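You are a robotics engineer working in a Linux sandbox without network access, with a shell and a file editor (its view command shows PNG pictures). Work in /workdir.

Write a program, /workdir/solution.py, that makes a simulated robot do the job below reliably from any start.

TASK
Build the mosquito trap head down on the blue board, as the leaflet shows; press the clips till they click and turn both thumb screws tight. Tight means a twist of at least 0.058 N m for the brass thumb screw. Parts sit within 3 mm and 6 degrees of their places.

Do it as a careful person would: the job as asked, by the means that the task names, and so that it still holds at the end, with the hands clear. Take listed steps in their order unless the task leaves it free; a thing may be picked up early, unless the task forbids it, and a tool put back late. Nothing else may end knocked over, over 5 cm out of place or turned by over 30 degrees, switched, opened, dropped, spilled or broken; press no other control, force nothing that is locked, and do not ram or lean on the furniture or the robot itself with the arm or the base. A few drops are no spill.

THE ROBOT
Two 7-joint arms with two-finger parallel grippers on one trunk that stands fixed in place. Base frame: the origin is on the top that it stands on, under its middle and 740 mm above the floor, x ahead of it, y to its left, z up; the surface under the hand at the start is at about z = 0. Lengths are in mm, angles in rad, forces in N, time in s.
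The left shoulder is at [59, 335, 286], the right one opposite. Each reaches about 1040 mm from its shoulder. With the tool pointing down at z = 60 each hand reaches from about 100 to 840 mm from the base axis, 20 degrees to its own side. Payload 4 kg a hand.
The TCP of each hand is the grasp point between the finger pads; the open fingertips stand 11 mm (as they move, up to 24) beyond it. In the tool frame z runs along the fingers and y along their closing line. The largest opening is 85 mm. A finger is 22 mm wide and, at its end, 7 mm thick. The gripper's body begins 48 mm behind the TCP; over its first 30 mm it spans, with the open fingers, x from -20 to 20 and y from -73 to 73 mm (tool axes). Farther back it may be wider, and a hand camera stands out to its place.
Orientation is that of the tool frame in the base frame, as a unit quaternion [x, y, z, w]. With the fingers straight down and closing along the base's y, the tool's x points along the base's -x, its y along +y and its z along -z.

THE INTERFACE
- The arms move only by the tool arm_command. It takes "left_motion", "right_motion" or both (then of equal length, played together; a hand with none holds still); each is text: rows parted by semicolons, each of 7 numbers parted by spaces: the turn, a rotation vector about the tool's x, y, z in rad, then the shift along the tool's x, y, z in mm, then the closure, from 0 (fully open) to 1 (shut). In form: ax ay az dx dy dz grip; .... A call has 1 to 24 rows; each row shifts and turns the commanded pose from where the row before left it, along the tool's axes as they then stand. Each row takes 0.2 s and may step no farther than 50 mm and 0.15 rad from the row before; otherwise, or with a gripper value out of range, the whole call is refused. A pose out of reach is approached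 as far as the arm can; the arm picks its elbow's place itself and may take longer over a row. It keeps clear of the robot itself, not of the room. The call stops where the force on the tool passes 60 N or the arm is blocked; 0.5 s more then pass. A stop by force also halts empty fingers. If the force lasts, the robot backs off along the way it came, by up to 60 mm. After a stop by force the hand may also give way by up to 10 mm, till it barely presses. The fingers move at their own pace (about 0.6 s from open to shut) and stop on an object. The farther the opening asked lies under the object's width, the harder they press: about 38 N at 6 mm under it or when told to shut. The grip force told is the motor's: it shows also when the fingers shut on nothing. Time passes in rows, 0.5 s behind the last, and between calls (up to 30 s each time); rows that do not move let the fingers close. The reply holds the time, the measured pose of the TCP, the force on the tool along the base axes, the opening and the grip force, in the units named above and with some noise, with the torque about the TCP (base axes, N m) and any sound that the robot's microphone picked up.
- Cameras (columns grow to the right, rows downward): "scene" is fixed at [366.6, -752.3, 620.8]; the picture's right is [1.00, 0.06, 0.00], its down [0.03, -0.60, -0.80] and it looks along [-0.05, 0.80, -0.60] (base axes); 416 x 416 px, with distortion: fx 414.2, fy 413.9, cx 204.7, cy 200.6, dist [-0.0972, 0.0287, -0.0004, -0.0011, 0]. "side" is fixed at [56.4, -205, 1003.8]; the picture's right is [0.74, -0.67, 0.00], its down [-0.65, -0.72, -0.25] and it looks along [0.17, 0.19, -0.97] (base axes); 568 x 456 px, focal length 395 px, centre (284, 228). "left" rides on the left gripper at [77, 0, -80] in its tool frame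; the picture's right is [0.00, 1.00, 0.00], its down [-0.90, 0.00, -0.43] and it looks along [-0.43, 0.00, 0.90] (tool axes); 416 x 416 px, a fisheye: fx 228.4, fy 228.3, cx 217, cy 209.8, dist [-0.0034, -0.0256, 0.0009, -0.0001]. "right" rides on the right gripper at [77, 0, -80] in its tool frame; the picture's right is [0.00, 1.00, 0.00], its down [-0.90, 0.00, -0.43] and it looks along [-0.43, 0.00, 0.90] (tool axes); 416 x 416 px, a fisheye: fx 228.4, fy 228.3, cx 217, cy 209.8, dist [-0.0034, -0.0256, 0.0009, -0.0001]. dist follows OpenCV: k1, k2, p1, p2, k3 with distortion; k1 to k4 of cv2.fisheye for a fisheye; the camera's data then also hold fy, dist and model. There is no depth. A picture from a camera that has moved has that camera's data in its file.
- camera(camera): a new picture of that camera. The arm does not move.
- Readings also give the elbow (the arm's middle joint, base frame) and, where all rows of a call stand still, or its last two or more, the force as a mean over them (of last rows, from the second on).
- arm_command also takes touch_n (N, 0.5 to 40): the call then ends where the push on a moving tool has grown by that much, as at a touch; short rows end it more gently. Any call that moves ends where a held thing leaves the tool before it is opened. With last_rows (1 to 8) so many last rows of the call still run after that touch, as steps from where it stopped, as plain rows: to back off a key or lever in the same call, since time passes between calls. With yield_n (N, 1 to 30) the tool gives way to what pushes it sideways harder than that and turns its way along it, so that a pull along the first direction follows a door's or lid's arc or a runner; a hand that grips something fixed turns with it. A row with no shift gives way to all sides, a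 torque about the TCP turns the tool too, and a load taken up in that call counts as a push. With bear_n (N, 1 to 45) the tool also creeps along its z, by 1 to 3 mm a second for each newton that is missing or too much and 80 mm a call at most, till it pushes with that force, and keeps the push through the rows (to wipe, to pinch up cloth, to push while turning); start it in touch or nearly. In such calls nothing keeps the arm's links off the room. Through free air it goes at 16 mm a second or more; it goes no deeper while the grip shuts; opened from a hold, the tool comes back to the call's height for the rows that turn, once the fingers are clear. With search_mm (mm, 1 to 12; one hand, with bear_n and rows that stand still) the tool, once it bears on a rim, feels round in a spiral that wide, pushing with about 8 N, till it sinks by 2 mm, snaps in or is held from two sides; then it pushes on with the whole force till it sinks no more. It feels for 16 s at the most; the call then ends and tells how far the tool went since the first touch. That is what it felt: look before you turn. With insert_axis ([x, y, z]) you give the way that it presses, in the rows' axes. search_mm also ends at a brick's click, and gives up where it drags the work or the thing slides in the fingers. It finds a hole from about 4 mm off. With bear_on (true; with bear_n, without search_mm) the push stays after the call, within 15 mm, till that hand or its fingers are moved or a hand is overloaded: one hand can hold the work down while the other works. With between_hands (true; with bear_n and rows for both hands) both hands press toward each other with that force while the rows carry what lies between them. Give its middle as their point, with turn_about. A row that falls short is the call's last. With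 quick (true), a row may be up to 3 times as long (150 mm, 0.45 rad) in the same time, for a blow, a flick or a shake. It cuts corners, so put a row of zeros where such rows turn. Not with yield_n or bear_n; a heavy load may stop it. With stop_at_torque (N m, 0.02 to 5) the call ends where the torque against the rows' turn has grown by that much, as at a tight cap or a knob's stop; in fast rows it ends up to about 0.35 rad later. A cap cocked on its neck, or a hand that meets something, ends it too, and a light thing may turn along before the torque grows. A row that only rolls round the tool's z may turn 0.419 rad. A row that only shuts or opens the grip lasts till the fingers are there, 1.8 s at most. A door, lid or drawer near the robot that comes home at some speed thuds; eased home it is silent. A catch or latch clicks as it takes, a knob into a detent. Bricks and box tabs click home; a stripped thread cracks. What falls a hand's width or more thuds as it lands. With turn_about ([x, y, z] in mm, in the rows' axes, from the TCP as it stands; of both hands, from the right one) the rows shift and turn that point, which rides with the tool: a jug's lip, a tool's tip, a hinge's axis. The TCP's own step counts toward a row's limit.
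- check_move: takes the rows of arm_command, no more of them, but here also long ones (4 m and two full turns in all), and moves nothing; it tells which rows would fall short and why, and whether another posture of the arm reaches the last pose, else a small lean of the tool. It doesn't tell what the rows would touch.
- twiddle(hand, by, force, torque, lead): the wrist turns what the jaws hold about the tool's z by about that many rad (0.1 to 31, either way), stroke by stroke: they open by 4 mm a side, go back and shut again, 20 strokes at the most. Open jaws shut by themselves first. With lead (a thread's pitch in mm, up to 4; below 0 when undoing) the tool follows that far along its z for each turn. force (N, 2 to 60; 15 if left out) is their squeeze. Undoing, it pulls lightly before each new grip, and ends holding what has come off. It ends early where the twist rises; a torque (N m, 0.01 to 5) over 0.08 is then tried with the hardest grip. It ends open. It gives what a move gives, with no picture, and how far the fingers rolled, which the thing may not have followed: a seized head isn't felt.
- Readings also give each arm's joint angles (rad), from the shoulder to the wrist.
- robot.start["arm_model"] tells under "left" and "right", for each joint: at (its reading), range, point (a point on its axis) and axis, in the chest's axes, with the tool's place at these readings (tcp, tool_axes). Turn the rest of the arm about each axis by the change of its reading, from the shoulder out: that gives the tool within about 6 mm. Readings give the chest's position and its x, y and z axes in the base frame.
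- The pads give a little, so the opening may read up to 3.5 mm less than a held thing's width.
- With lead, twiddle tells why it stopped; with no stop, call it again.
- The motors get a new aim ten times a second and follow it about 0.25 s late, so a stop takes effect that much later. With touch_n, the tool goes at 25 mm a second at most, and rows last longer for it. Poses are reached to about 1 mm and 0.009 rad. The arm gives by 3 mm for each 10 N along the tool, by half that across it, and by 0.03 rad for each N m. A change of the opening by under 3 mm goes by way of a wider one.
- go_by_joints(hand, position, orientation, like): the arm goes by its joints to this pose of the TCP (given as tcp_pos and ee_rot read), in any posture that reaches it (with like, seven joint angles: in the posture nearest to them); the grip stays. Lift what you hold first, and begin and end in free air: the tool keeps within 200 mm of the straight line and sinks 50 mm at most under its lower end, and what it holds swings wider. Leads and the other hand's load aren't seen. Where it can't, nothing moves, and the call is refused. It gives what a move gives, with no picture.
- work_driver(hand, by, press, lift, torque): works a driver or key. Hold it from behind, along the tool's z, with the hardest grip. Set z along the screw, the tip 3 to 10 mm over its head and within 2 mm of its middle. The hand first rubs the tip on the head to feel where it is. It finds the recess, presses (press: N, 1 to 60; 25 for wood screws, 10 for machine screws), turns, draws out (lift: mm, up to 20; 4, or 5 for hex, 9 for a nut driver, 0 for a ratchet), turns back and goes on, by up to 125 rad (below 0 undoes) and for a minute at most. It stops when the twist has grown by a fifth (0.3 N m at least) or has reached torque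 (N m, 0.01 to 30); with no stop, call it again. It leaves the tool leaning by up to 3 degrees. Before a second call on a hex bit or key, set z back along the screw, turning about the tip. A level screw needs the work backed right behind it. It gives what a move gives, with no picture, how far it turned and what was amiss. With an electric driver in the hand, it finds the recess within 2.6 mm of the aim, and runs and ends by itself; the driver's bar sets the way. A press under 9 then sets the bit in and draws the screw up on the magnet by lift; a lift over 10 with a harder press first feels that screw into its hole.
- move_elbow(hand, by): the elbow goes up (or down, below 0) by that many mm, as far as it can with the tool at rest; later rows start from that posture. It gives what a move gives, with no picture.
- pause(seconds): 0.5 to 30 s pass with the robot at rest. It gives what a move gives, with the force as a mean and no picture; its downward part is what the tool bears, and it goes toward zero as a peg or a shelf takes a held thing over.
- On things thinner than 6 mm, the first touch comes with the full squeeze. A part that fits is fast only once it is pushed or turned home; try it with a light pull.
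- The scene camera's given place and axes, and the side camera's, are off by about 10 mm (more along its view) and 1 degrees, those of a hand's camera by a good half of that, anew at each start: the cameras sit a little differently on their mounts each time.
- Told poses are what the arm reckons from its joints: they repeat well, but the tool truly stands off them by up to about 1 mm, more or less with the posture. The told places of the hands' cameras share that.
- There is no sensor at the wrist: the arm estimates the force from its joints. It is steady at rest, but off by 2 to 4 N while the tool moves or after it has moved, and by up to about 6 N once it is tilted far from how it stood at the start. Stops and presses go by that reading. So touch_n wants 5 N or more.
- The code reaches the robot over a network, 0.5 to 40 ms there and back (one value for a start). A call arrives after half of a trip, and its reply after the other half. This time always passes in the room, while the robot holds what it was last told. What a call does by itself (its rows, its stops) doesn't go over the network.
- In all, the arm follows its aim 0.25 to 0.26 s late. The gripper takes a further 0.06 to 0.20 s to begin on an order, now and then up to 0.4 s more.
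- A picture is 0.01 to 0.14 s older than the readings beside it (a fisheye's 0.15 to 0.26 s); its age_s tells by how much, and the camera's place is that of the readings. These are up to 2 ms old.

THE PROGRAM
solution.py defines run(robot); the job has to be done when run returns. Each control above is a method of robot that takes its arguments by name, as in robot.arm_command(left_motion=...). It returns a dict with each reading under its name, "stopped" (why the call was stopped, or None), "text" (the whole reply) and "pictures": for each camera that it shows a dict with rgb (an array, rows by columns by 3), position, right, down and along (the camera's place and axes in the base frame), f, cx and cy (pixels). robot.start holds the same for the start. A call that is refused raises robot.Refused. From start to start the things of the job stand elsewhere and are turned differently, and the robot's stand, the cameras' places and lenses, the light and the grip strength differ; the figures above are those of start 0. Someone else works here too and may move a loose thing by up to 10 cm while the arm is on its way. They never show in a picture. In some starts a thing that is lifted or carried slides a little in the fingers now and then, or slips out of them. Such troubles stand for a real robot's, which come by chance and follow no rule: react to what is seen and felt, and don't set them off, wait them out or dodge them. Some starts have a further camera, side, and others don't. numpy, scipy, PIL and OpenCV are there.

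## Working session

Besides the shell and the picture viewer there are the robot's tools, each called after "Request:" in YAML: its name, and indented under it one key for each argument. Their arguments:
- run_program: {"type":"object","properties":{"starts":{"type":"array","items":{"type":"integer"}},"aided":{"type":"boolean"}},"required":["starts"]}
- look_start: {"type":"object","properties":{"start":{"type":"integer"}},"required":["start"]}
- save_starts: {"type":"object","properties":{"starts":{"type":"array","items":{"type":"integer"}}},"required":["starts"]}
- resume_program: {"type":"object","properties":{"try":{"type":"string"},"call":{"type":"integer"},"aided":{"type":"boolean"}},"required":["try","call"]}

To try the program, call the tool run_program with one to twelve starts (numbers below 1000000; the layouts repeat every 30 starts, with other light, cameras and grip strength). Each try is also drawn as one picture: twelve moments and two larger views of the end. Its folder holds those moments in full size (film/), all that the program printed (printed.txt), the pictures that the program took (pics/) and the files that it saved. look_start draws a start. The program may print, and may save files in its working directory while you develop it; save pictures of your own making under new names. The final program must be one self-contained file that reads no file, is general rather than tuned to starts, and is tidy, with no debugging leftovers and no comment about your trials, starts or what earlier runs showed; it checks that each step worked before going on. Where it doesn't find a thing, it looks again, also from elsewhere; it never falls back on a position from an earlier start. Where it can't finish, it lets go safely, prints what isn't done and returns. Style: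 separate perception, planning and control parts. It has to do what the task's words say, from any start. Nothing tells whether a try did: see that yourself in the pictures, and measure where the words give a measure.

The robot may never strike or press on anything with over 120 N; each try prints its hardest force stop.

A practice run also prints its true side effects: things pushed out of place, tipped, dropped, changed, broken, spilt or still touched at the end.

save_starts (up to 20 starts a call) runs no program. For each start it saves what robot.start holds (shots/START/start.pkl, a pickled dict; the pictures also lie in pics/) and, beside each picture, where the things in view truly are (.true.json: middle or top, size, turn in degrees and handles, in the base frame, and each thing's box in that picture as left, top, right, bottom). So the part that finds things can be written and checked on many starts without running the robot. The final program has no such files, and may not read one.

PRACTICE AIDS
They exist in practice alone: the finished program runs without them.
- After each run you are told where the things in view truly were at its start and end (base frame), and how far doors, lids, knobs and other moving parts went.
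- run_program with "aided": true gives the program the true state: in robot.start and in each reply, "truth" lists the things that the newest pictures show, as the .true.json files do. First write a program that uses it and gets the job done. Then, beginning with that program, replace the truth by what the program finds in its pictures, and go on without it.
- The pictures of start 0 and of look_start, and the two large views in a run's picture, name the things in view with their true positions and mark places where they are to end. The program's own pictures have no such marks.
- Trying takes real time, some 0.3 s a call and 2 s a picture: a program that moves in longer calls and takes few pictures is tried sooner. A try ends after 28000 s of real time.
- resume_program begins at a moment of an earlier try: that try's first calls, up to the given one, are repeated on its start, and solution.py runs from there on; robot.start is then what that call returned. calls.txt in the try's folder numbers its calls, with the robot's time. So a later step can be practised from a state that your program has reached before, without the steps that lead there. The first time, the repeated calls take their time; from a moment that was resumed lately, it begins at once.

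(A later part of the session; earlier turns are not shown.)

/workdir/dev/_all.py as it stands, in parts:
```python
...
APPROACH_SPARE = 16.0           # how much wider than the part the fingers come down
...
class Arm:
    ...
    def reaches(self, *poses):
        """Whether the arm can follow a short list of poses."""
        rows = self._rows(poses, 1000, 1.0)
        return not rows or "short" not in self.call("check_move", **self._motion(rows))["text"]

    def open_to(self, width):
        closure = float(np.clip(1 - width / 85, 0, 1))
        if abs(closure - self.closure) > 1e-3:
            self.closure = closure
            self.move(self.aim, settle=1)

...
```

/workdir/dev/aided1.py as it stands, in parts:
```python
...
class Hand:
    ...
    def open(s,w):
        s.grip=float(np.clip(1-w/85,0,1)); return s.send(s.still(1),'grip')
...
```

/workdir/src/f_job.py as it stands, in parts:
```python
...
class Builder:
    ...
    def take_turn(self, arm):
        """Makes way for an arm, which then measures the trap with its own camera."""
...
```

```bash
cd /workdir; cat src/f_job.py; cat dev/wrap.py dev/build.py
```

```text
# ======================================================================================
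# Control: the job
# ======================================================================================

SURE = 0.36             # the quality from which a fit is believed
ATTEMPTS = 5


def levelled(where):
    """A pose without the slight tilt that is only measuring noise."""
    return pose(*where[:3, 3], yaw_of(where)) if tilt_of(where) < 2.5 else where


def gap_between(part, one, other):
    """How far a part's farthest point lies apart in two poses."""
    turn = wrap(yaw_of(one) - yaw_of(other), part.period) if part.period else 0
    return np.linalg.norm(one[:3, 3] - other[:3, 3]) + abs(np.radians(turn)) * part.size[0]


class Builder:
    """Finds the parts and fits them one by one, checking each step."""

    def __init__(self, robot):
        self.robot, self.sounds = robot, []
        self.arms = {arm.side: arm for arm in (Arm(robot, name, self.sounds) for name in ("left", "right"))}
        self.planner = None
        self.loose = []             # the things that wait on the board
        self.trap = None
        self.fitted = 0             # how many of the seats are filled
        self.at_work = None         # the arm that last measured the trap; the other is parked
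        self.load = None            # the thing in its fingers, with its pose in the tool frame

    def build(self):
        self.survey()
        for part, seat in SEATS:
            for attempt in range(1, ATTEMPTS + 1):
                try:
                    self.install(part, seat)
                    break
                except Trouble as trouble:
                    print(f"{part.name}: {trouble}")
                    if attempt == ATTEMPTS:
                        raise
                    self.let_go()
            self.fitted += 1

    # ---- Getting about

    def things(self):
        return self.loose + [self.trap] * bool(self.trap)

    def travel(self, arm, goal, pace=45.0):
        probes = gripper_probes(max(arm.opening, 85 * (1 - arm.closure)))
        if self.load:
            probes = np.vstack([probes, self.load.hull()])
        arm.move(*self.planner.route(arm.aim, goal, probes, self.things()), pace=pace, settle=2)

    def park(self, arm):
        low, high = self.planner.board
        middle = (low + high) / 2
        self.travel(arm, tool_of([middle[0] + 50, middle[1] + 300 * arm.side, 260, 0, 0, 0]))

    def take_turn(self, arm):
        """Makes way for an arm, which then measures the trap with its own camera."""
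        if self.at_work is not arm:
            self.park(self.arms[-arm.side])
            self.at_work = arm
            self.measure_trap(arm)
        if arm.elbow_is_out():
            arm.raise_elbow()

    # ---- Finding things

    def survey(self):
        """Finds the board, calibrates both cameras over it and lists what lies on it."""
        arms = self.arms.values()
        board = find_board([arm.view_of(self.robot.start["pictures"][arm.name]) for arm in arms])
        if board is None:
            for arm in arms:
                arm.move(tool_of([400, 200 * arm.side, 350, 0, 0, 0]), settle=2)
            board = find_board([arm.look() for arm in arms])
        if board is None:
            raise Trouble("the blue board is not in sight")
        self.planner = Planner({arm.side: arm.shoulder for arm in arms}, board)
        middle, half = board.mean(0), (board[1] - board[0]) / 2
        views = []
        for arm in arms:
            arm.move(tool_of([middle[0] + 55, middle[1] + 0.6 * half[1] * arm.side, 220, 0, 0, 0]), settle=2)
            arm.raise_elbow()
            self.calibrate(arm)
            views.append(arm.look())
        found = [(each, part) for view in views for part in PARTS.values()
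                 for each in search(view, part, self.in_sight(view, BOARD_TOP + part.raised),
                                    np.eye(4), part.period)]
        for each, part in sorted(found, key=lambda pair: -pair[0].quality):
            thing = Thing(part, levelled(each.pose))
            if (each.quality > SURE + 0.08 and not self.taken(thing)
                    and sum(other.part is part for other in self.loose) < part.count):
                self.loose.append(thing)
        self.trap = self.next_thing(PARTS["head"])
        self.loose.remove(self.trap)

    def calibrate(self, arm):
        for shift in (0, -60, -60):
            arm.move(pose(x=shift / 2, y=shift * arm.side) @ arm.aim, settle=2)
            views = []
            for opening in (30, 58, 85):
                arm.open_to(opening)
                views.append(arm.look())
            mount, support = calibrate(views)
            if support > 0.6:
                arm.mount = mount
                return
        raise Trouble(f"the {arm.name} camera does not show its gripper")

    def in_sight(self, view, z, reach=260):
        low, high = self.planner.board
        return [tile for tile in tiles(low, high, z) if np.abs(tile[:2] - view.tool[:2, 3]).max() < reach]

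    def taken(self, thing):
        """Whether something else is known to be where a thing seems to be."""
        return any(np.linalg.norm((thing.middle - other.middle)[:2])
                   < max(16, min(thing.part.size[:2]) + min(other.part.size[:2]) - 8)
                   for other in self.things())

    def pick_out(self, view, part):
        """The best match for a part in a view that is not another, known thing."""
        fits = search(view, part, self.in_sight(view, BOARD_TOP + part.raised), np.eye(4), part.period)
        things = [Thing(part, levelled(each.pose)) for each in fits if each.quality > SURE + 0.08]
        return next((thing for thing in things if not self.taken(thing)), None)

    def hunt(self, part, near):
        """Looks for a part from several places, the nearest first."""
        low, high = self.planner.board
        places = [(x, y) for x in np.linspace(low[0], high[0], 5)[1::2] for y in np.linspace(low[1], high[1], 9)[1::2]]
        for place in [near, *sorted(places, key=lambda each: np.linalg.norm(np.subtract(each, near)))]:
            arm = self.arms[1 if place[1] > 0 else -1]
            tool = self.planner.over(arm.side, (*place, BOARD_TOP), 190)
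            if tool is not None:
                if self.at_work is not arm:
                    self.park(self.arms[-arm.side])
                    self.at_work = None
                arm.open_to(85)
                self.travel(arm, tool)
                thing = self.pick_out(arm.look(), part)
                if thing:
                    return thing
        raise Trouble(f"the {part.name} is nowhere to be seen")

    def next_thing(self, part):
        """A loose thing of a kind; it is looked for if none is known."""
        known = [thing for thing in self.loose if thing.part is part]
        if not known:
            near = self.at_work.pose[:2, 3] if self.at_work else self.planner.board.mean(0)
            known = [self.hunt(part, near)]
            self.loose += known
        return min(known, key=lambda thing: thing.middle[0] + thing.middle[1] / 10)

    def look_at_trap(self, arm, top):
        arm.open_to(70)
        self.travel(arm, self.planner.over(arm.side, (*self.trap.pose[:2, 3], top), 69))
        return arm.look()

    def measure_trap(self, arm, view=None):
        view = view or self.look_at_trap(arm, self.trap.hull()[:, 2].max())
        found = fit(view, self.trap.shape, self.trap.pose, (3, 3, 0.7, 0.3, 0.3, 2))
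        if found.quality < SURE:
            raise Trouble("the trap is not where it was")
        self.trap.pose = pose(*found.pose[:2, 3], BOARD_TOP, yaw_of(found.pose))
        if not self.fitted:
            self.trap.pose = plus_end(view, self.trap.pose)

    # ---- Fitting one part

    def install(self, part, seat):
        if not self.at_work:
            self.take_turn(self.arms[1 if self.next_thing(part).middle[1] > 0 else -1])
        thing, grasp = self.approach(part, seat)
        arm = self.arms[grasp.side]
        self.pick(arm, thing, grasp)
        heard = len(self.sounds)
        self.set_down(arm, part, grasp)
        if part.name == "screw":
            self.screw_in(seat)
        elif part.press and not any("snap" in sound for sound in self.sounds[heard:]):
            self.click(arm, part, grasp)
        self.confirm(self.at_work, part, seat)

    def choose(self, thing, seat):
        others = [other for other in self.loose if other is not thing]
        for grasp in self.planner.grasps(thing, seat, self.trap, others)[:12]:
            pick, place = thing.pose @ grasp.tool, self.trap.pose @ grasp.seat @ grasp.tool
            if self.arms[grasp.side].reaches(pose(z=APPROACH) @ pick, pick, pose(z=60) @ place, place):
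                return grasp
        raise Trouble("no grasp of it is in reach")

    def approach(self, part, seat):
        """Brings the open hand over a part, till it is seen to lie still where it was expected."""
        for _ in range(8):
            thing = self.next_thing(part)
            grasp = self.choose(thing, seat)
            arm = self.arms[grasp.side]
            self.take_turn(arm)
            arm.open_to(part.width + APPROACH_SPARE)
            self.travel(arm, pose(z=APPROACH) @ thing.pose @ grasp.tool)
            view = arm.look()
            found = fit(view, part.shape, thing.pose, (4, 4, 0.7, 0.5, 0.5, 4))
            if found.quality > SURE:
                before, thing.pose = thing.pose, levelled(found.pose)
                if gap_between(part, before, thing.pose) < 5:
                    return thing, grasp
            else:
                self.loose.remove(thing)
                self.loose.append(self.pick_out(view, part) or self.hunt(part, thing.middle[:2]))
        raise Trouble("it does not lie still")

    def pick(self, arm, thing, grasp):
        part, goal = thing.part, thing.pose @ grasp.tool
        arm.move(pose(z=APPROACH - 12) @ goal, pace=12)
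        if arm.move(goal, pace=5, settle=1, touch_n=8):
            raise Trouble("the fingers met something on the way down")
        view = arm.look()
        found = fit(view, part.shape, thing.pose, (2, 2, 0.3, 0.3, 0.3, 2))
        if found.quality < SURE - 0.06 or gap_between(part, found.pose, thing.pose) > 4:
            raise Trouble("it is not between the fingers")
        arm.open_to(part.width - 10)
        if not arm.holds(part.width):
            raise Trouble(f"the fingers shut to {arm.opening} mm on it")
        offset = apply(inverse(view.tool) @ found.pose, grasp.pinch) - apply(inverse(grasp.tool), grasp.pinch)
        self.loose.remove(thing)
        self.load = Thing(part, pose(offset[0], 0, offset[2]) @ inverse(grasp.tool))
        arm.rise(20, pace=8)

    def measure_load(self, arm, grasp):
        """Looks how the part lies in the fingers, and where the trap is beyond it."""
        part, view = self.load.part, arm.look()
        if not arm.holds(part.width):
            raise Dropped("it slipped out of the fingers")
        pivot = view.tool @ pose(*apply(self.load.pose, grasp.pinch))
        small = part.size[0] < 10
        spread = (0.35, 0.4, 1.2, 0.7, 1.0, 1.5) if small else (1.5, 0.6, 1.5, 1.0, 2.0, 2.0)
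        found = fit(view, part.shape, view.tool @ self.load.pose, spread, pivot)
        if found.quality < SURE:
            found = fit(view, part.shape, view.tool @ self.load.pose, (4, 0.7, 4, 2, 8, 4), pivot)
        if found.quality > SURE - 0.06:
            self.load.pose = inverse(view.tool) @ found.pose
        view.obstacles.append((part.shape, view.tool @ self.load.pose))
        found = fit(view, self.trap.shape, self.trap.pose, (1.2, 1.2, 0.3, 0.2, 0.2, 0.7))
        if found.points > 130 and found.support > 0.55:
            self.trap.pose = pose(*found.pose[:2, 3], BOARD_TOP, yaw_of(found.pose))

    def set_down(self, arm, part, grasp):
        """Carries the part over its seat, lowers it gently and lets it go."""
        def at(height):
            return pose(z=height) @ self.trap.pose @ grasp.seat @ inverse(self.load.pose)

        self.travel(arm, at(part.entry), pace=35)
        for _ in range(3):
            self.measure_load(arm, grasp)
            arm.move(at(part.entry - 2), at(part.gap + 10), pace=6)
            arm.move(at(part.gap), pace=1.5, touch_n=5)
            if arm.pose[2, 3] < at(part.gap + 2.5)[2, 3] + 2 * (part.name == "screw"):
                break
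            arm.move(at(part.entry), pace=6, settle=2)
        else:
            raise Trouble("it does not go into its seat")
        arm.open_to(part.width + part.spare)
        self.load = None

    def click(self, arm, part, grasp):
        """Presses the part with the shut fingertips, a millimetre at a time, till it clicks."""
        face, most = part.press
        spot = grasp.pinch if part.name == "cage" else (0, 0)
        point = apply(self.trap.pose @ grasp.seat, (*spot[:2], face))
        top = apply(self.trap.pose @ grasp.seat, (0, 0, part.size[2]))[2]
        arm.rise(max(top, self.trap.hull()[:, 2].max()) + 12 + fingertip(0) - arm.aim[2, 3], pace=15)
        arm.open_to(0)
        yaw = wrap(yaw_of(self.trap.pose), 90) + (wrap(angles_of(arm.aim)[3], 180) // 45 in (1, -2)) * 90 * arm.side * (part.name == "cage")
        start = self.planner.over(arm.side, point, fingertip(0) + part.gap + 2.5, yaw)
        arm.move(pose(z=max(0, arm.aim[2, 3] - start[2, 3])) @ start, pace=30)
        arm.move(start, pace=10, settle=2)
        rest, heard = arm.push, len(self.sounds)
        for _ in range(18):
            arm.rise(-1)
            if len(self.sounds) > heard or arm.push - rest > most:
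                break
        arm.rise(20, pace=10)
        if not any("snap" in sound for sound in self.sounds[heard:]):
            raise Trouble("it does not click")

    def screw_in(self, seat):
        """Runs a screw down by long light strokes and then twists it tight."""
        part, arm = PARTS["screw"], self.arms[-1]
        travel = THREAD_PITCH * THREAD_TURNS
        if self.at_work is not arm:
            self.at_work.rise(30)
            self.take_turn(arm)
        tool = tool_of([*apply(self.trap.pose @ seat, (0, 0, part.tip + travel + fingertip(part.width))), 0, 0, 0])
        if np.abs(angles_of(arm.aim) - angles_of(tool)).max() > 4:
            arm.open_to(part.width + APPROACH_SPARE)
            self.travel(arm, pose(z=20) @ tool)
        arm.move(tool, pace=5, settle=1)
        strokes = int(np.ceil(2 * np.pi * THREAD_TURNS / STROKE))
        for _ in range(strokes):
            arm.stroke(part.width, travel / strokes)
        tight = any(arm.twist_tight() for _ in range(8))
        arm.rise(25, pace=10)
        if not tight:
            raise Trouble("it does not come tight")

    def confirm(self, arm, part, seat):
        """Checks in a picture that the part sits in its seat, and adds it to the trap."""
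        expected = self.trap.pose @ seat
        view = self.look_at_trap(arm, max(self.trap.hull()[:, 2].max(), expected[2, 3] + part.size[2]))
        view.obstacles.append((self.trap.shape, self.trap.pose))
        found = fit(view, part.shape, expected, (1.5, 1.5, 1.5, 1.5, 1.5, 2))
        view.obstacles.pop()
        error = inverse(expected) @ found.pose
        if found.quality < SURE or np.abs(error[:3, 3]).max() > 4 or tilt_of(error) > 4:
            raise Trouble("it does not sit in its seat")
        self.trap = Thing(self.trap.part, self.trap.pose,
                          Shape.joined((self.trap.shape, np.eye(4)), (part.shape, seat)))
        found = fit(view, self.trap.shape, self.trap.pose, (2, 2, 0.7, 0.3, 0.3, 1.5))
        self.trap.pose = pose(*found.pose[:2, 3], BOARD_TOP, yaw_of(found.pose))

    # ---- Ending

    def let_go(self):
        """Frees the working hand and lifts it clear."""
        arm = self.at_work
        if arm:
            self.load = None
            arm.open_to(min(85, arm.opening + 10))
            arm.rise(40, pace=15)

    def withdraw(self):
        self.let_go()
        if self.planner:
            for arm in self.arms.values():
                self.park(arm)


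def run(robot):
    builder = Builder(robot)
    try:
        builder.build()
    except (Trouble, robot.Refused) as trouble:
        missing = ", ".join(part.name for part, _ in SEATS[builder.fitted:])
        print(f"Not finished ({trouble}). Still to fit: {missing}.")
    else:
        print("The trap is built.")
    builder.withdraw()


# ---- development logging
import json as _json, time as _time, traceback as _tb, sys as _sys
def _log(*a):
    with open('log.txt', 'a') as f: f.write(' '.join(' '.join(map(str, a)).split()) + '\n')
def _p(T): return '(%.1f %.1f %.1f y%.1f t%.1f)' % (*T[:3, 3], yaw_of(T), tilt_of(T))
def _names():
    f, out = _sys._getframe(2), []
    while f:
        if isinstance(f.f_locals.get('self'), Builder): out.append(f.f_code.co_name)
        f = f.f_back
    return out
_call = Arm.call
_count = [0]
def _logged(self, control, **kw):
    r = _call(self, control, **kw); who = (_names() or [''])[0]; _count[0] += 1
    known = ('clock', 'left_', 'right_', 'chest', 'left joints', 'right joints')
    extra = [l[:22] if 'as much as was asked' in l else l for l in r['text'].split('\n') if l and not l.startswith(known) and control != 'camera' and 'every row' not in l]
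    if control == 'camera':
        T = r.get('truth'); T = T['things'] if isinstance(T, dict) else T
        with open('looks.txt', 'a') as f: f.write(_json.dumps(dict(tag=who, call=_count[0], cam=self.name, p=self.pose[:3, 3].tolist(), w=float(self.opening), mount=self.mount.tolist(), truth=T), default=lambda a: np.asarray(a).tolist()) + '\n')
        _log('#%d' % _count[0], 'LOOK', who)
    elif control != 'check_move' or extra:
        a = angles_of(self.pose)
        _log('#%d %.1f' % (_count[0], self.reading['clock']), self.name[0], who, control if control != 'arm_command' else '', '(%.1f %.1f %.1f | %.0f %.0f %.0f)' % tuple(a), 'e', np.round((self.pose - self.aim)[:3, 3], 1), 'F', np.round(self.reading[self.name + '_contact_force'], 1), 'w', self.opening, 'el', int(self.reading[self.name + '_elbow'][1]), extra or '')
    return r
Arm.call = _logged
_fit = fit
def fit(view, shape, where, spread, frame=None):
    f = _fit(view, shape, where, spread, frame); who = _sys._getframe(1).f_code.co_name
    if isinstance(_sys._getframe(1).f_locals.get('self'), Builder):
        n = next((p.name for p in PARTS.values() if p.shape is shape), 'trap')
        _log('  FIT', who, n, _p(f.pose), 'd', np.round((f.pose - where)[:3, 3], 1), 's%.2f p%.2f n%d q%.2f' % (f.support, f.paint, f.points, f.quality))
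    return f
def _note(name, after=None):
    inner = getattr(Builder, name)
    def outer(self, *a, **k):
        if not after: _log('==', name, *[getattr(x, 'name', '') for x in a], 'cpu %.0f' % _time.process_time())
        try: r = inner(self, *a, **k)
        except Trouble as t: _log('!!', name, t); raise
        if after: _log('--', name, after(self, r))
        return r
    setattr(Builder, name, outer)
_note('install')
_note('survey', lambda s, r: [np.round(s.planner.board).tolist()] + [t.part.name + _p(t.pose) for t in s.things()])
_note('hunt', lambda s, r: r and _p(r.pose))
_note('pick_out', lambda s, r: r and _p(r.pose))
_run = run
def run(robot):
    try: _run(robot)
    except Exception: _log(_tb.format_exc()); raise
import glob,sys
s=''.join(open(f).read() for f in sorted(glob.glob('/workdir/src/[a-z]_*.py')))
if 'final' not in sys.argv: s+=open('/workdir/dev/wrap.py').read()
open('/workdir/solution.py','w').write(s); compile(s,'s','exec'); print(len(s.splitlines()),'lines')
```

```bash
cd /workdir; cat runs/024_start1/log.txt | cut -c1-200 | head -100; ls runs/024_start1
```

```text
#1 1.5 l survey (413.0 219.9 220.7 | 0 -0 0) e [ 0. -0.1 0.7] F [-0.6 1.2 -0.4] w 85.2 el 358
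#2 3.0 l survey move_elbow (413.0 219.8 219.8 | 0 -0 0) e [ 0. -0.2 -0.5] F [ 0.3 1.2 -0.9] w 85.2 el 323 ['left hand out of reach, approached as far as the arm can: row 1']
#3 3.9 l calibrate (413.1 219.8 219.9 | 0 -0 0) e [ 0.1 -0.2 -0.4] F [ 0. -1. -0.3] w 85.2 el 323
#4 5.0 l calibrate (413.0 219.8 219.8 | 0 -0 0) e [-0. -0.1 -0.3] F [ 0. -1.4 -0.2] w 30.0 el 323
#5 LOOK calibrate
#6 6.4 l calibrate (412.9 219.9 220.9 | 0 -0 0) e [-0.1 0. 0.9] F [-0.9 0. -0.6] w 57.9 el 323
#7 LOOK calibrate
#8 7.5 l calibrate (412.9 219.9 220.8 | 0 -0 0) e [-0.1 0. 0.4] F [-0.9 -0.3 -0.3] w 85.2 el 323
#9 LOOK calibrate
#10 LOOK survey
#11 9.1 r survey (412.3 -236.7 219.6 | -0 -0 0) e [-0.7 -0.7 -0.4] F [0.9 0.7 0.9] w 85.2 el -454
#12 11.0 r survey move_elbow (412.9 -235.6 219.6 | 0 -0 0) e [ 0.2 0.7 -0.2] F [-1.3 0.9 0.2] w 85.2 el -368 ['right hand out of reach, approached as far as the arm can: row 1']
#13 11.9 r calibrate (412.9 -235.7 219.6 | 0 -0 0) e [ 0.2 0.6 -0.2] F [-1.5 1. -0.2] w 85.2 el -370
#14 13.2 r calibrate (412.9 -235.7 219.5 | 0 -0 0) e [ 0.1 0.3 -0.2] F [-1.1 1.1 0.1] w 30.0 el -370
#15 LOOK calibrate
#16 14.4 r calibrate (412.9 -235.7 219.4 | 0 -0 0) e [ 0.1 0.2 -0.2] F [-1.4 1. 0.1] w 57.9 el -370
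#17 LOOK calibrate
#18 15.5 r calibrate (412.9 -235.7 219.4 | 0 -0 0) e [ 0. 0.1 -0.1] F [-1.4 0.5 0. ] w 85.2 el -370
#19 LOOK calibrate
#20 LOOK survey
-- survey [[[218.0, -388.0], [498.0, 372.0]], 'housing(446.2 212.5 11.8 y0.1 t0.0)', 'post(266.7 232.4 12.3 y0.1 t0.0)', 'foot(340.9 -368.6 12.1 y0.0 t0.0)', 'foot(239.1 -332.8 11.8 y0.0 t0.0)', 'cove
== install cell cpu 25
#21 41.3 r travel (407.4 -308.3 260.4 | 0 -0 0) e [-0.6 -0.3 0.4] F [-1.1 2.1 -1.1] w 85.2 el -374
#22 42.4 l look_at_trap (413.0 219.8 220.8 | 0 -0 0) e [ 0.1 -0.1 0.3] F [-1.3 2. -0.9] w 69.9 el 323
#23 46.1 l travel (301.5 -77.8 120.4 | 0 -0 0) e [0.9 0.3 0. ] F [-0.6 0.3 -1.4] w 69.9 el 153
#24 LOOK look_at_trap
FIT measure_trap head (300.6 -77.6 11.9 y0.3 t0.2) d [ 0.1 0.5 -0.5] s0.79 p1.00 n292 q0.79
#26 47.4 l approach (301.5 -77.8 120.4 | 0 -0 0) e [0.6 0.2 0. ] F [-0.3 1.1 -1.8] w 33.9 el 153
#27 50.9 l travel (250.8 150.8 88.7 | 89 -10 -0) e [ 0.3 -0.1 -0.4] F [-0.5 0.8 -1.1] w 33.9 el 191
#28 LOOK approach
FIT approach cell (248.3 152.1 12.2 y0.7 t0.4) d [-2.2 -1. -0.4] s0.56 p0.90 n70 q0.56
#29 51.9 l pick (247.8 150.2 76.4 | 91 -10 -0) e [-0.5 0.3 -0.3] F [ 0.9 0.1 -1.5] w 33.9 el 178
#30 54.0 l pick (248.5 150.2 43.6 | 91 -10 -0) e [ 0.2 0.3 -0.1] F [ 0.4 1.4 -1.4] w 33.9 el 149
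#31 LOOK pick
FIT pick cell (248.2 152.1 12.0 y1.2 t0.1) d [-0. 0.1 -0.2] s0.52 p0.89 n78 q0.52
#32 55.2 l pick (248.6 150.1 43.9 | 91 -10 -0) e [0.2 0.1 0.3] F [-0.3 2.4 0.7] w 17.7 el 149
#33 56.3 l pick (247.9 150.2 64.3 | 91 -10 -0) e [-0.6 0.2 0.6] F [-0.4 0.9 -1.2] w 17.7 el 168
#34 59.7 l travel (299.8 -79.1 72.4 | 91 -10 0) e [-0.8 0.4 -0.2] F [ 1. 1.5 -2.2] w 17.7 el 60
#35 LOOK measure_load
FIT measure_load cell (299.9 -76.7 39.9 y-0.1 t0.6) d [ 0. 0.4 -0.9] s0.64 p0.80 n54 q0.64
FIT measure_load head (299.9 -77.2 11.6 y0.1 t0.3) d [-0.7 0.5 -0.4] s0.68 p1.00 n184 q0.68
#36 60.9 l set_down (299.9 -80.1 63.2 | 90 -11 0) e [ 0. -0.2 -0.3] F [ 0.1 0.6 -2.9] w 17.7 el 52
#37 62.8 l set_down (300.1 -80.4 54.7 | 90 -11 0) e [ 0.2 -0.5 1.2] F [-0.3 2.6 0.1] w 17.7 el 49
#38 63.7 l set_down (300.0 -80.3 53.4 | 90 -11 0) e [ 0.1 -0.4 -0.1] F [-0.1 1.7 -0.6] w 26.4 el 48
#39 64.8 l click (299.7 -80.0 87.9 | 90 -11 -0) e [-0.2 0. 0.7] F [-1.3 -0.5 -2.7] w 26.4 el 62
#40 65.9 l click (299.7 -80.0 87.6 | 90 -11 -0) e [-0.2 0. 0.4] F [-1.6 -0.3 -2.7] w 0.0 el 62
#41 68.9 l click (300.5 -77.4 88.4 | 0 0 -0) e [ 0.6 -0.2 1. ] F [ 0.3 0.4 -1. ] w 0.0 el 140
#42 70.5 l click (299.6 -77.3 66.2 | 0 0 -0) e [-0.3 -0.1 0.5] F [-0.3 1. -1.1] w 0.0 el 129
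#43 71.2 l click (299.9 -77.4 65.2 | 0 0 -0) e [ 0.1 -0.2 0.3] F [-0.9 0.3 -1.2] w 0.0 el 129
#44 71.8 l click (299.8 -77.5 64.2 | 0 0 -0) e [-0. -0.3 0.3] F [-2.7 1.9 -0.1] w 0.0 el 127
#45 72.6 l click (299.8 -77.4 64.1 | 0 0 -0) e [-0. -0.2 1.2] F [-2.8 2.6 1.8] w 0.0 el 127
#46 73.3 l click (299.9 -77.2 63.6 | 0 0 -0) e [0.1 0. 1.7] F [-2.6 2.9 2.8] w 0.0 el 127
#47 74.0 l click (299.9 -77.3 63.4 | 0 0 -0) e [ 0.1 -0.1 2.5] F [-2.7 3.3 3.4] w 0.0 el 127
#48 74.7 l click (299.9 -77.4 62.8 | 0 0 -0) e [ 0.1 -0.2 2.9] F [-2.5 3.6 4.3] w 0.0 el 128
#49 75.4 l click (299.9 -77.5 61.4 | 0 0 -0) e [ 0.1 -0.3 2.5] F [-2. 4. 4.4] w 0.0 el 126
#50 76.1 l click (299.9 -77.6 60.7 | 0 0 -0) e [ 0.1 -0.4 2.8] F [-3.3 3.5 4.2] w 0.0 el 125
#51 76.8 l click (299.9 -77.5 59.9 | 0 0 -0) e [ 0.1 -0.3 3. ] F [-1.2 2.9 4.5] w 0.0 el 125
#52 77.5 l click (299.9 -77.6 58.8 | 0 0 -0) e [ 0.1 -0.4 2.9] F [-1.4 4. 4.5] w 0.0 el 125 ['heard: snap']
#53 78.4 l click (300.0 -77.3 75.7 | 0 0 -0) e [ 0.2 -0.1 -0.2] F [-0.4 1. -2.2] w 0.0 el 134
#54 79.7 l look_at_trap (299.7 -77.0 76.6 | 0 0 0) e [-0.1 0.2 0.7] F [-1.8 0.7 -1.2] w 69.9 el 134
#55 81.0 l travel (300.1 -78.0 119.9 | 0 0 0) e [ 0.2 -0.8 -0.1] F [-1.8 0.6 -1.4] w 69.9 el 154
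#56 LOOK look_at_trap
FIT confirm cell (300.6 -78.2 16.7 y-0.2 t0.5) d [ 0.6 -1.1 0.7] s0.68 p0.76 n57 q0.68
FIT confirm trap (300.8 -78.0 11.6 y0.3 t0.2) d [ 0.9 -0.8 -0.4] s0.76 p0.95 n351 q0.76
== install disc cpu 26
#58 82.5 l approach (300.1 -77.9 119.7 | 0 0 0) e [ 0.1 -0.4 -0.3] F [-0.2 0.6 -1.5] w 38.1 el 154
#59 85.7 l travel (332.4 169.3 89.0 | 0 0 0) e [0.9 0.1 0.4] F [ 0.2 3.1 -0.7] w 38.1 el 286
#60 LOOK approach
FIT approach disc (330.8 169.0 11.1 y0.1 t0.4) d [-0.7 -0.2 0.5] s0.68 p1.00 n122 q0.68
#61 86.6 l pick (331.2 169.4 77.5 | 0 0 0) e [0.4 0.4 0.3] F [-2.3 0.8 -1.4] w 38.1 el 279
#62 88.7 l pick (331.7 169.3 44.8 | 0 0 0) e [0.9 0.3 0.6] F [-0.9 0.7 -1. ] w 38.1 el 260
#63 LOOK pick
FIT pick disc (330.4 169.1 11.3 y0.1 t0.5) d [-0.4 0.1 0.2] s0.53 p0.92 n106 q0.53
#64 90.0 l pick (331.6 169.4 44.7 | 0 0 0) e [0.5 0.3 0.3] F [-1.8 0.9 -1.1] w 21.9 el 259
#65 91.1 l pick (331.7 169.2 65.3 | 0 0 0) e [ 0.4 -0. 0.8] F [-1.2 0.2 -0.9] w 21.9 el 274
#66 94.6 l travel (301.5 -78.2 85.7 | 0 -0 -0) e [-0.8 -0.2 0.1] F [ 0. 1.2 -0.2] w 21.9 el 136
#67 LOOK measure_load
FIT measure_load disc (300.9 -78.1 51.8 y-0.0 t1.9) d [ 0.7 0.1 -0.4] s0.66 p0.96 n79 q0.66
FIT measure_load trap (300.4 -78.5 11.7 y0.2 t0.1) d [-0.5 -0.6 -0.3] s0.68 p0.99 n157 q0.68
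#68 95.7 l set_down (302.0 -78.4 82.5 | 0 1 0) e [-0.1 0.3 0. ] F [ 0.2 1.6 -1.1] w 21.9 el 134
#69 97.6 l set_down (301.6 -78.8 72.3 | 0 1 0) e [-0.5 -0.1 -0.2] F [ 0. 2.2 -0.8] w 21.9 el 130
#70 98.5 l set_down (301.7 -78.8 72.2 | 0 1 0) e [-0.4 -0.1 -0.3] F [-0.7 2.5 -0.7] w 36.3 el 130
#71 99.4 l click (300.7 -78.3 93.0 | 0 1 0) e [-1.2 0.5 0.7] F [ 0.2 0.2 -0.8] w 36.3 el 139
#72 100.5 l click (300.7 -78.4 93.0 | 0 1 0) e [-1.2 0.4 0.7] F [ 0.8 0.6 -0.2] w 0.0 el 139
#73 101.2 l click (300.7 -78.4 92.9 | 0 0 0) e [0.3 0.1 0.3] F [ 0.8 1.6 -0.7] w 0.0 el 140
#74 102.3 l click (300.1 -78.5 85.6 | 0 0 0) e [-0.3 0. 0.1] F [-1.3 1.9 -1.1] w 0.0 el 136
#75 103.0 l click (300.1 -78.8 84.4 | 0 0 0) e [-0.2 -0.3 -0.2] F [-1.7 2.8 -1.1] w 0.0 el 136
#76 103.7 l click (300.3 -78.4 83.2 | 0 0 0) e [ 0. 0.1 -0.4] F [-0.2 0.9 -1.5] w 0.0 el 136
#77 104.4 l click (300.1 -78.3 82.0 | 0 0 0) e [-0.2 0.2 -0.6] F [-0.6 1.9 -0.4] w 0.0 el 135
#78 105.1 l click (300.1 -78.4 81.0 | 0 0 0) e [-0.2 0.1 -0.6] F [ 0.7 1.5 -0.8] w 0.0 el 135
#79 105.8 l click (300.1 -78.5 80.8 | 0 0 0) e [-0.2 0. 0.2] F [-0.2 1.4 -0.2] w 0.0 el 133
#80 106.5 l click (299.9 -78.4 79.9 | 0 0 0) e [-0.4 0.1 0.3] F [-2.1 1.4 0.2] w 0.0 el 134 ['heard: snap']
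#81 107.4 l click (300.3 -78.1 99.7 | 0 0 0) e [0. 0.4 0.1] F [-0.2 2.1 -1.5] w 0.0 el 143
#82 108.7 l look_at_trap (300.3 -78.1 99.4 | 0 0 0) e [ 0. 0.4 -0.2] F [-0.8 1.7 -1.5] w 70.5 el 143
#83 110.0 l travel (300.6 -78.4 125.0 | 0 -0 0) e [ 0.2 0.1 -0.1] F [ 0.1 1. -1.1] w 70.5 el 154
#84 LOOK look_at_trap
FIT confirm disc (300.5 -77.9 35.6 y0.2 t0.3) d [ 0.1 0.6 -0.5] s0.83 p0.97 n121 q0.83
FIT confirm trap (300.9 -77.9 11.2 y0.1 t0.1) d [ 0.5 0.7 -0.8] s0.80 p0.91 n328 q0.80
== install dome cpu 27
#86 111.5 l approach (300.6 -78.3 124.8 | 0 -0 0) e [ 0.1 0.2 -0.3] F [ 0.2 -0.2 -1.4] w 60.3 el 154
calls.txt
film
film.png
log.txt
looks.txt
pics
printed.txt
solution.py
```

```bash
cd /workdir; python - <<'E'
import re
p='src/f_job.py'; s=open(p).read()
s=s.replace("""            pick, place = thing.pose @ grasp.tool, self.trap.pose @ grasp.seat @ grasp.tool
            if self.arms[grasp.side].reaches(""","""            self.take_turn(self.arms[grasp.side])
            pick, place = thing.pose @ grasp.tool, self.trap.pose @ grasp.seat @ grasp.tool
            if self.at_work.reaches(""")
s=s.replace("""            arm = self.arms[grasp.side]
            self.take_turn(arm)
            arm.open_to(part.width + APPROACH_SPARE)""","""            arm = self.at_work
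            arm.open_to(part.width + APPROACH_SPARE)""")
open(p,'w').write(s)
E
cd dev; python build.py
```

```text
1352 lines
```

Request:
run_program:
  starts: [1,2]

```text
start 1: the program ran to its end; ended at 690 s after 476 calls; force stops 0; side effects: none; picture: runs/025_start1/film.png
truly, at the start (base frame, mm): small square fan middle [360.0, 312.0, 20.0], turned -90.0 degrees; funnel cover middle [280.0, -238.0, 42.0], turned -90.0 degrees; lithium cell middle [248.0, 152.0, 21.0], turned -90.0 degrees; round led disc middle [330.0, 169.0, 22.0], turned -90.0 degrees; purple light dome middle [470.0, 42.0, 25.0], turned -90.0 degrees; side post middle [265.0, 232.0, 30.0], turned -90.0 degrees; side post middle [265.0, 277.0, 30.0], turned -90.0 degrees; fan housing middle [445.0, 212.0, 31.0], turned -90.0 degrees; brass thumb screw middle [475.0, -18.0, 31.0], turned -90.0 degrees; brass thumb screw middle [475.0, -68.0, 31.0], turned -90.0 degrees; grey catch cage middle [435.0, -178.0, 41.0], turned -90.0 degrees; studded bottom plate middle [435.0, -321.0, 22.0], turned -90.0 degrees; rubber foot middle [238.0, -333.0, 19.0], turned -90.0 degrees; rubber foot middle [272.0, -369.0, 19.0], turned -90.0 degrees; rubber foot middle [306.0, -333.0, 19.0], turned -90.0 degrees; rubber foot middle [340.0, -369.0, 19.0], turned -90.0 degrees
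truly, at the end (base frame, mm): small square fan middle [300.0, -77.0, 89.0], turned -90.0 degrees; funnel cover middle [300.0, -78.0, 125.0], turned -89.0 degrees; lithium cell middle [300.0, -77.0, 26.0], turned -90.0 degrees; round led disc middle [300.0, -77.0, 46.0], turned -92.0 degrees; purple light dome middle [300.0, -77.0, 52.0], turned -89.0 degrees; side post middle [300.0, -123.0, 59.0], turned -90.0 degrees; side post middle [299.0, -31.0, 59.0], turned -90.0 degrees; fan housing middle [300.0, -77.0, 88.0], turned -90.0 degrees; brass thumb screw middle [340.0, -36.0, 117.0], turned -98.0 degrees; brass thumb screw middle [259.0, -119.0, 117.0], turned -95.0 degrees; grey catch cage middle [300.0, -78.0, 139.0], turned -89.0 degrees; studded bottom plate middle [300.0, -78.0, 173.0], turned -89.0 degrees; rubber foot middle [263.0, -115.0, 178.0], turned -89.0 degrees; rubber foot middle [262.0, -41.0, 178.0], turned -90.0 degrees; rubber foot middle [337.0, -114.0, 178.0], turned -87.0 degrees; rubber foot middle [336.0, -40.0, 178.0], turned -88.0 degrees
The trap is built.

start 2: the program ran to its end; ended at 294 s after 195 calls; force stops 0; side effects: none; picture: runs/025_start2/film.png
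truly, at the start (base frame, mm): small square fan middle [360.0, 312.0, 20.0], turned -90.0 degrees; funnel cover middle [280.0, -238.0, 42.0], turned -90.0 degrees; lithium cell middle [248.0, 152.0, 21.0], turned -90.0 degrees; round led disc middle [330.0, 169.0, 22.0], turned -90.0 degrees; purple light dome middle [470.0, 42.0, 25.0], turned -90.0 degrees; side post middle [265.0, 232.0, 30.0], turned -90.0 degrees; side post middle [265.0, 277.0, 30.0], turned -90.0 degrees; fan housing middle [445.0, 212.0, 31.0], turned -90.0 degrees; brass thumb screw middle [475.0, -18.0, 31.0], turned -90.0 degrees; brass thumb screw middle [475.0, -68.0, 31.0], turned -90.0 degrees; grey catch cage middle [435.0, -178.0, 41.0], turned -90.0 degrees; studded bottom plate middle [435.0, -321.0, 22.0], turned -90.0 degrees; rubber foot middle [238.0, -333.0, 19.0], turned -90.0 degrees; rubber foot middle [272.0, -369.0, 19.0], turned -90.0 degrees; rubber foot middle [306.0, -333.0, 19.0], turned -90.0 degrees; rubber foot middle [340.0, -369.0, 19.0], turned -90.0 degrees
truly, at the end (base frame, mm): small square fan middle [360.0, 312.0, 20.0], turned -90.0 degrees; funnel cover middle [280.0, -238.0, 42.0], turned -90.0 degrees; lithium cell middle [300.0, -78.0, 26.0], turned -90.0 degrees; round led disc middle [300.0, -78.0, 46.0], turned -89.0 degrees; purple light dome middle [470.0, 42.0, 25.0], turned -90.0 degrees; side post middle [265.0, 232.0, 30.0], turned -90.0 degrees; side post middle [265.0, 277.0, 30.0], turned -90.0 degrees; fan housing middle [445.0, 212.0, 31.0], turned -90.0 degrees; brass thumb screw middle [475.0, -18.0, 31.0], turned -90.0 degrees; brass thumb screw middle [475.0, -68.0, 31.0], turned -90.0 degrees; grey catch cage middle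 [435.0, -178.0, 41.0], turned -90.0 degrees; studded bottom plate middle [435.0, -321.0, 22.0], turned -90.0 degrees; rubber foot middle [238.0, -333.0, 19.0], turned -90.0 degrees; rubber foot middle [272.0, -369.0, 19.0], turned -90.0 degrees; rubber foot middle [306.0, -333.0, 19.0], turned -90.0 degrees; rubber foot middle [340.0, -369.0, 19.0], turned -90.0 degrees
disc: it does not sit in its seat
disc: the disc is nowhere to be seen
disc: the disc is nowhere to be seen
disc: the disc is nowhere to be seen
disc: the disc is nowhere to be seen
Not finished (the disc is nowhere to be seen). Still to fit: disc, dome, post, post, housing, fan, cover, screw, screw, cage, plate, foot, foot, foot, foot.
```

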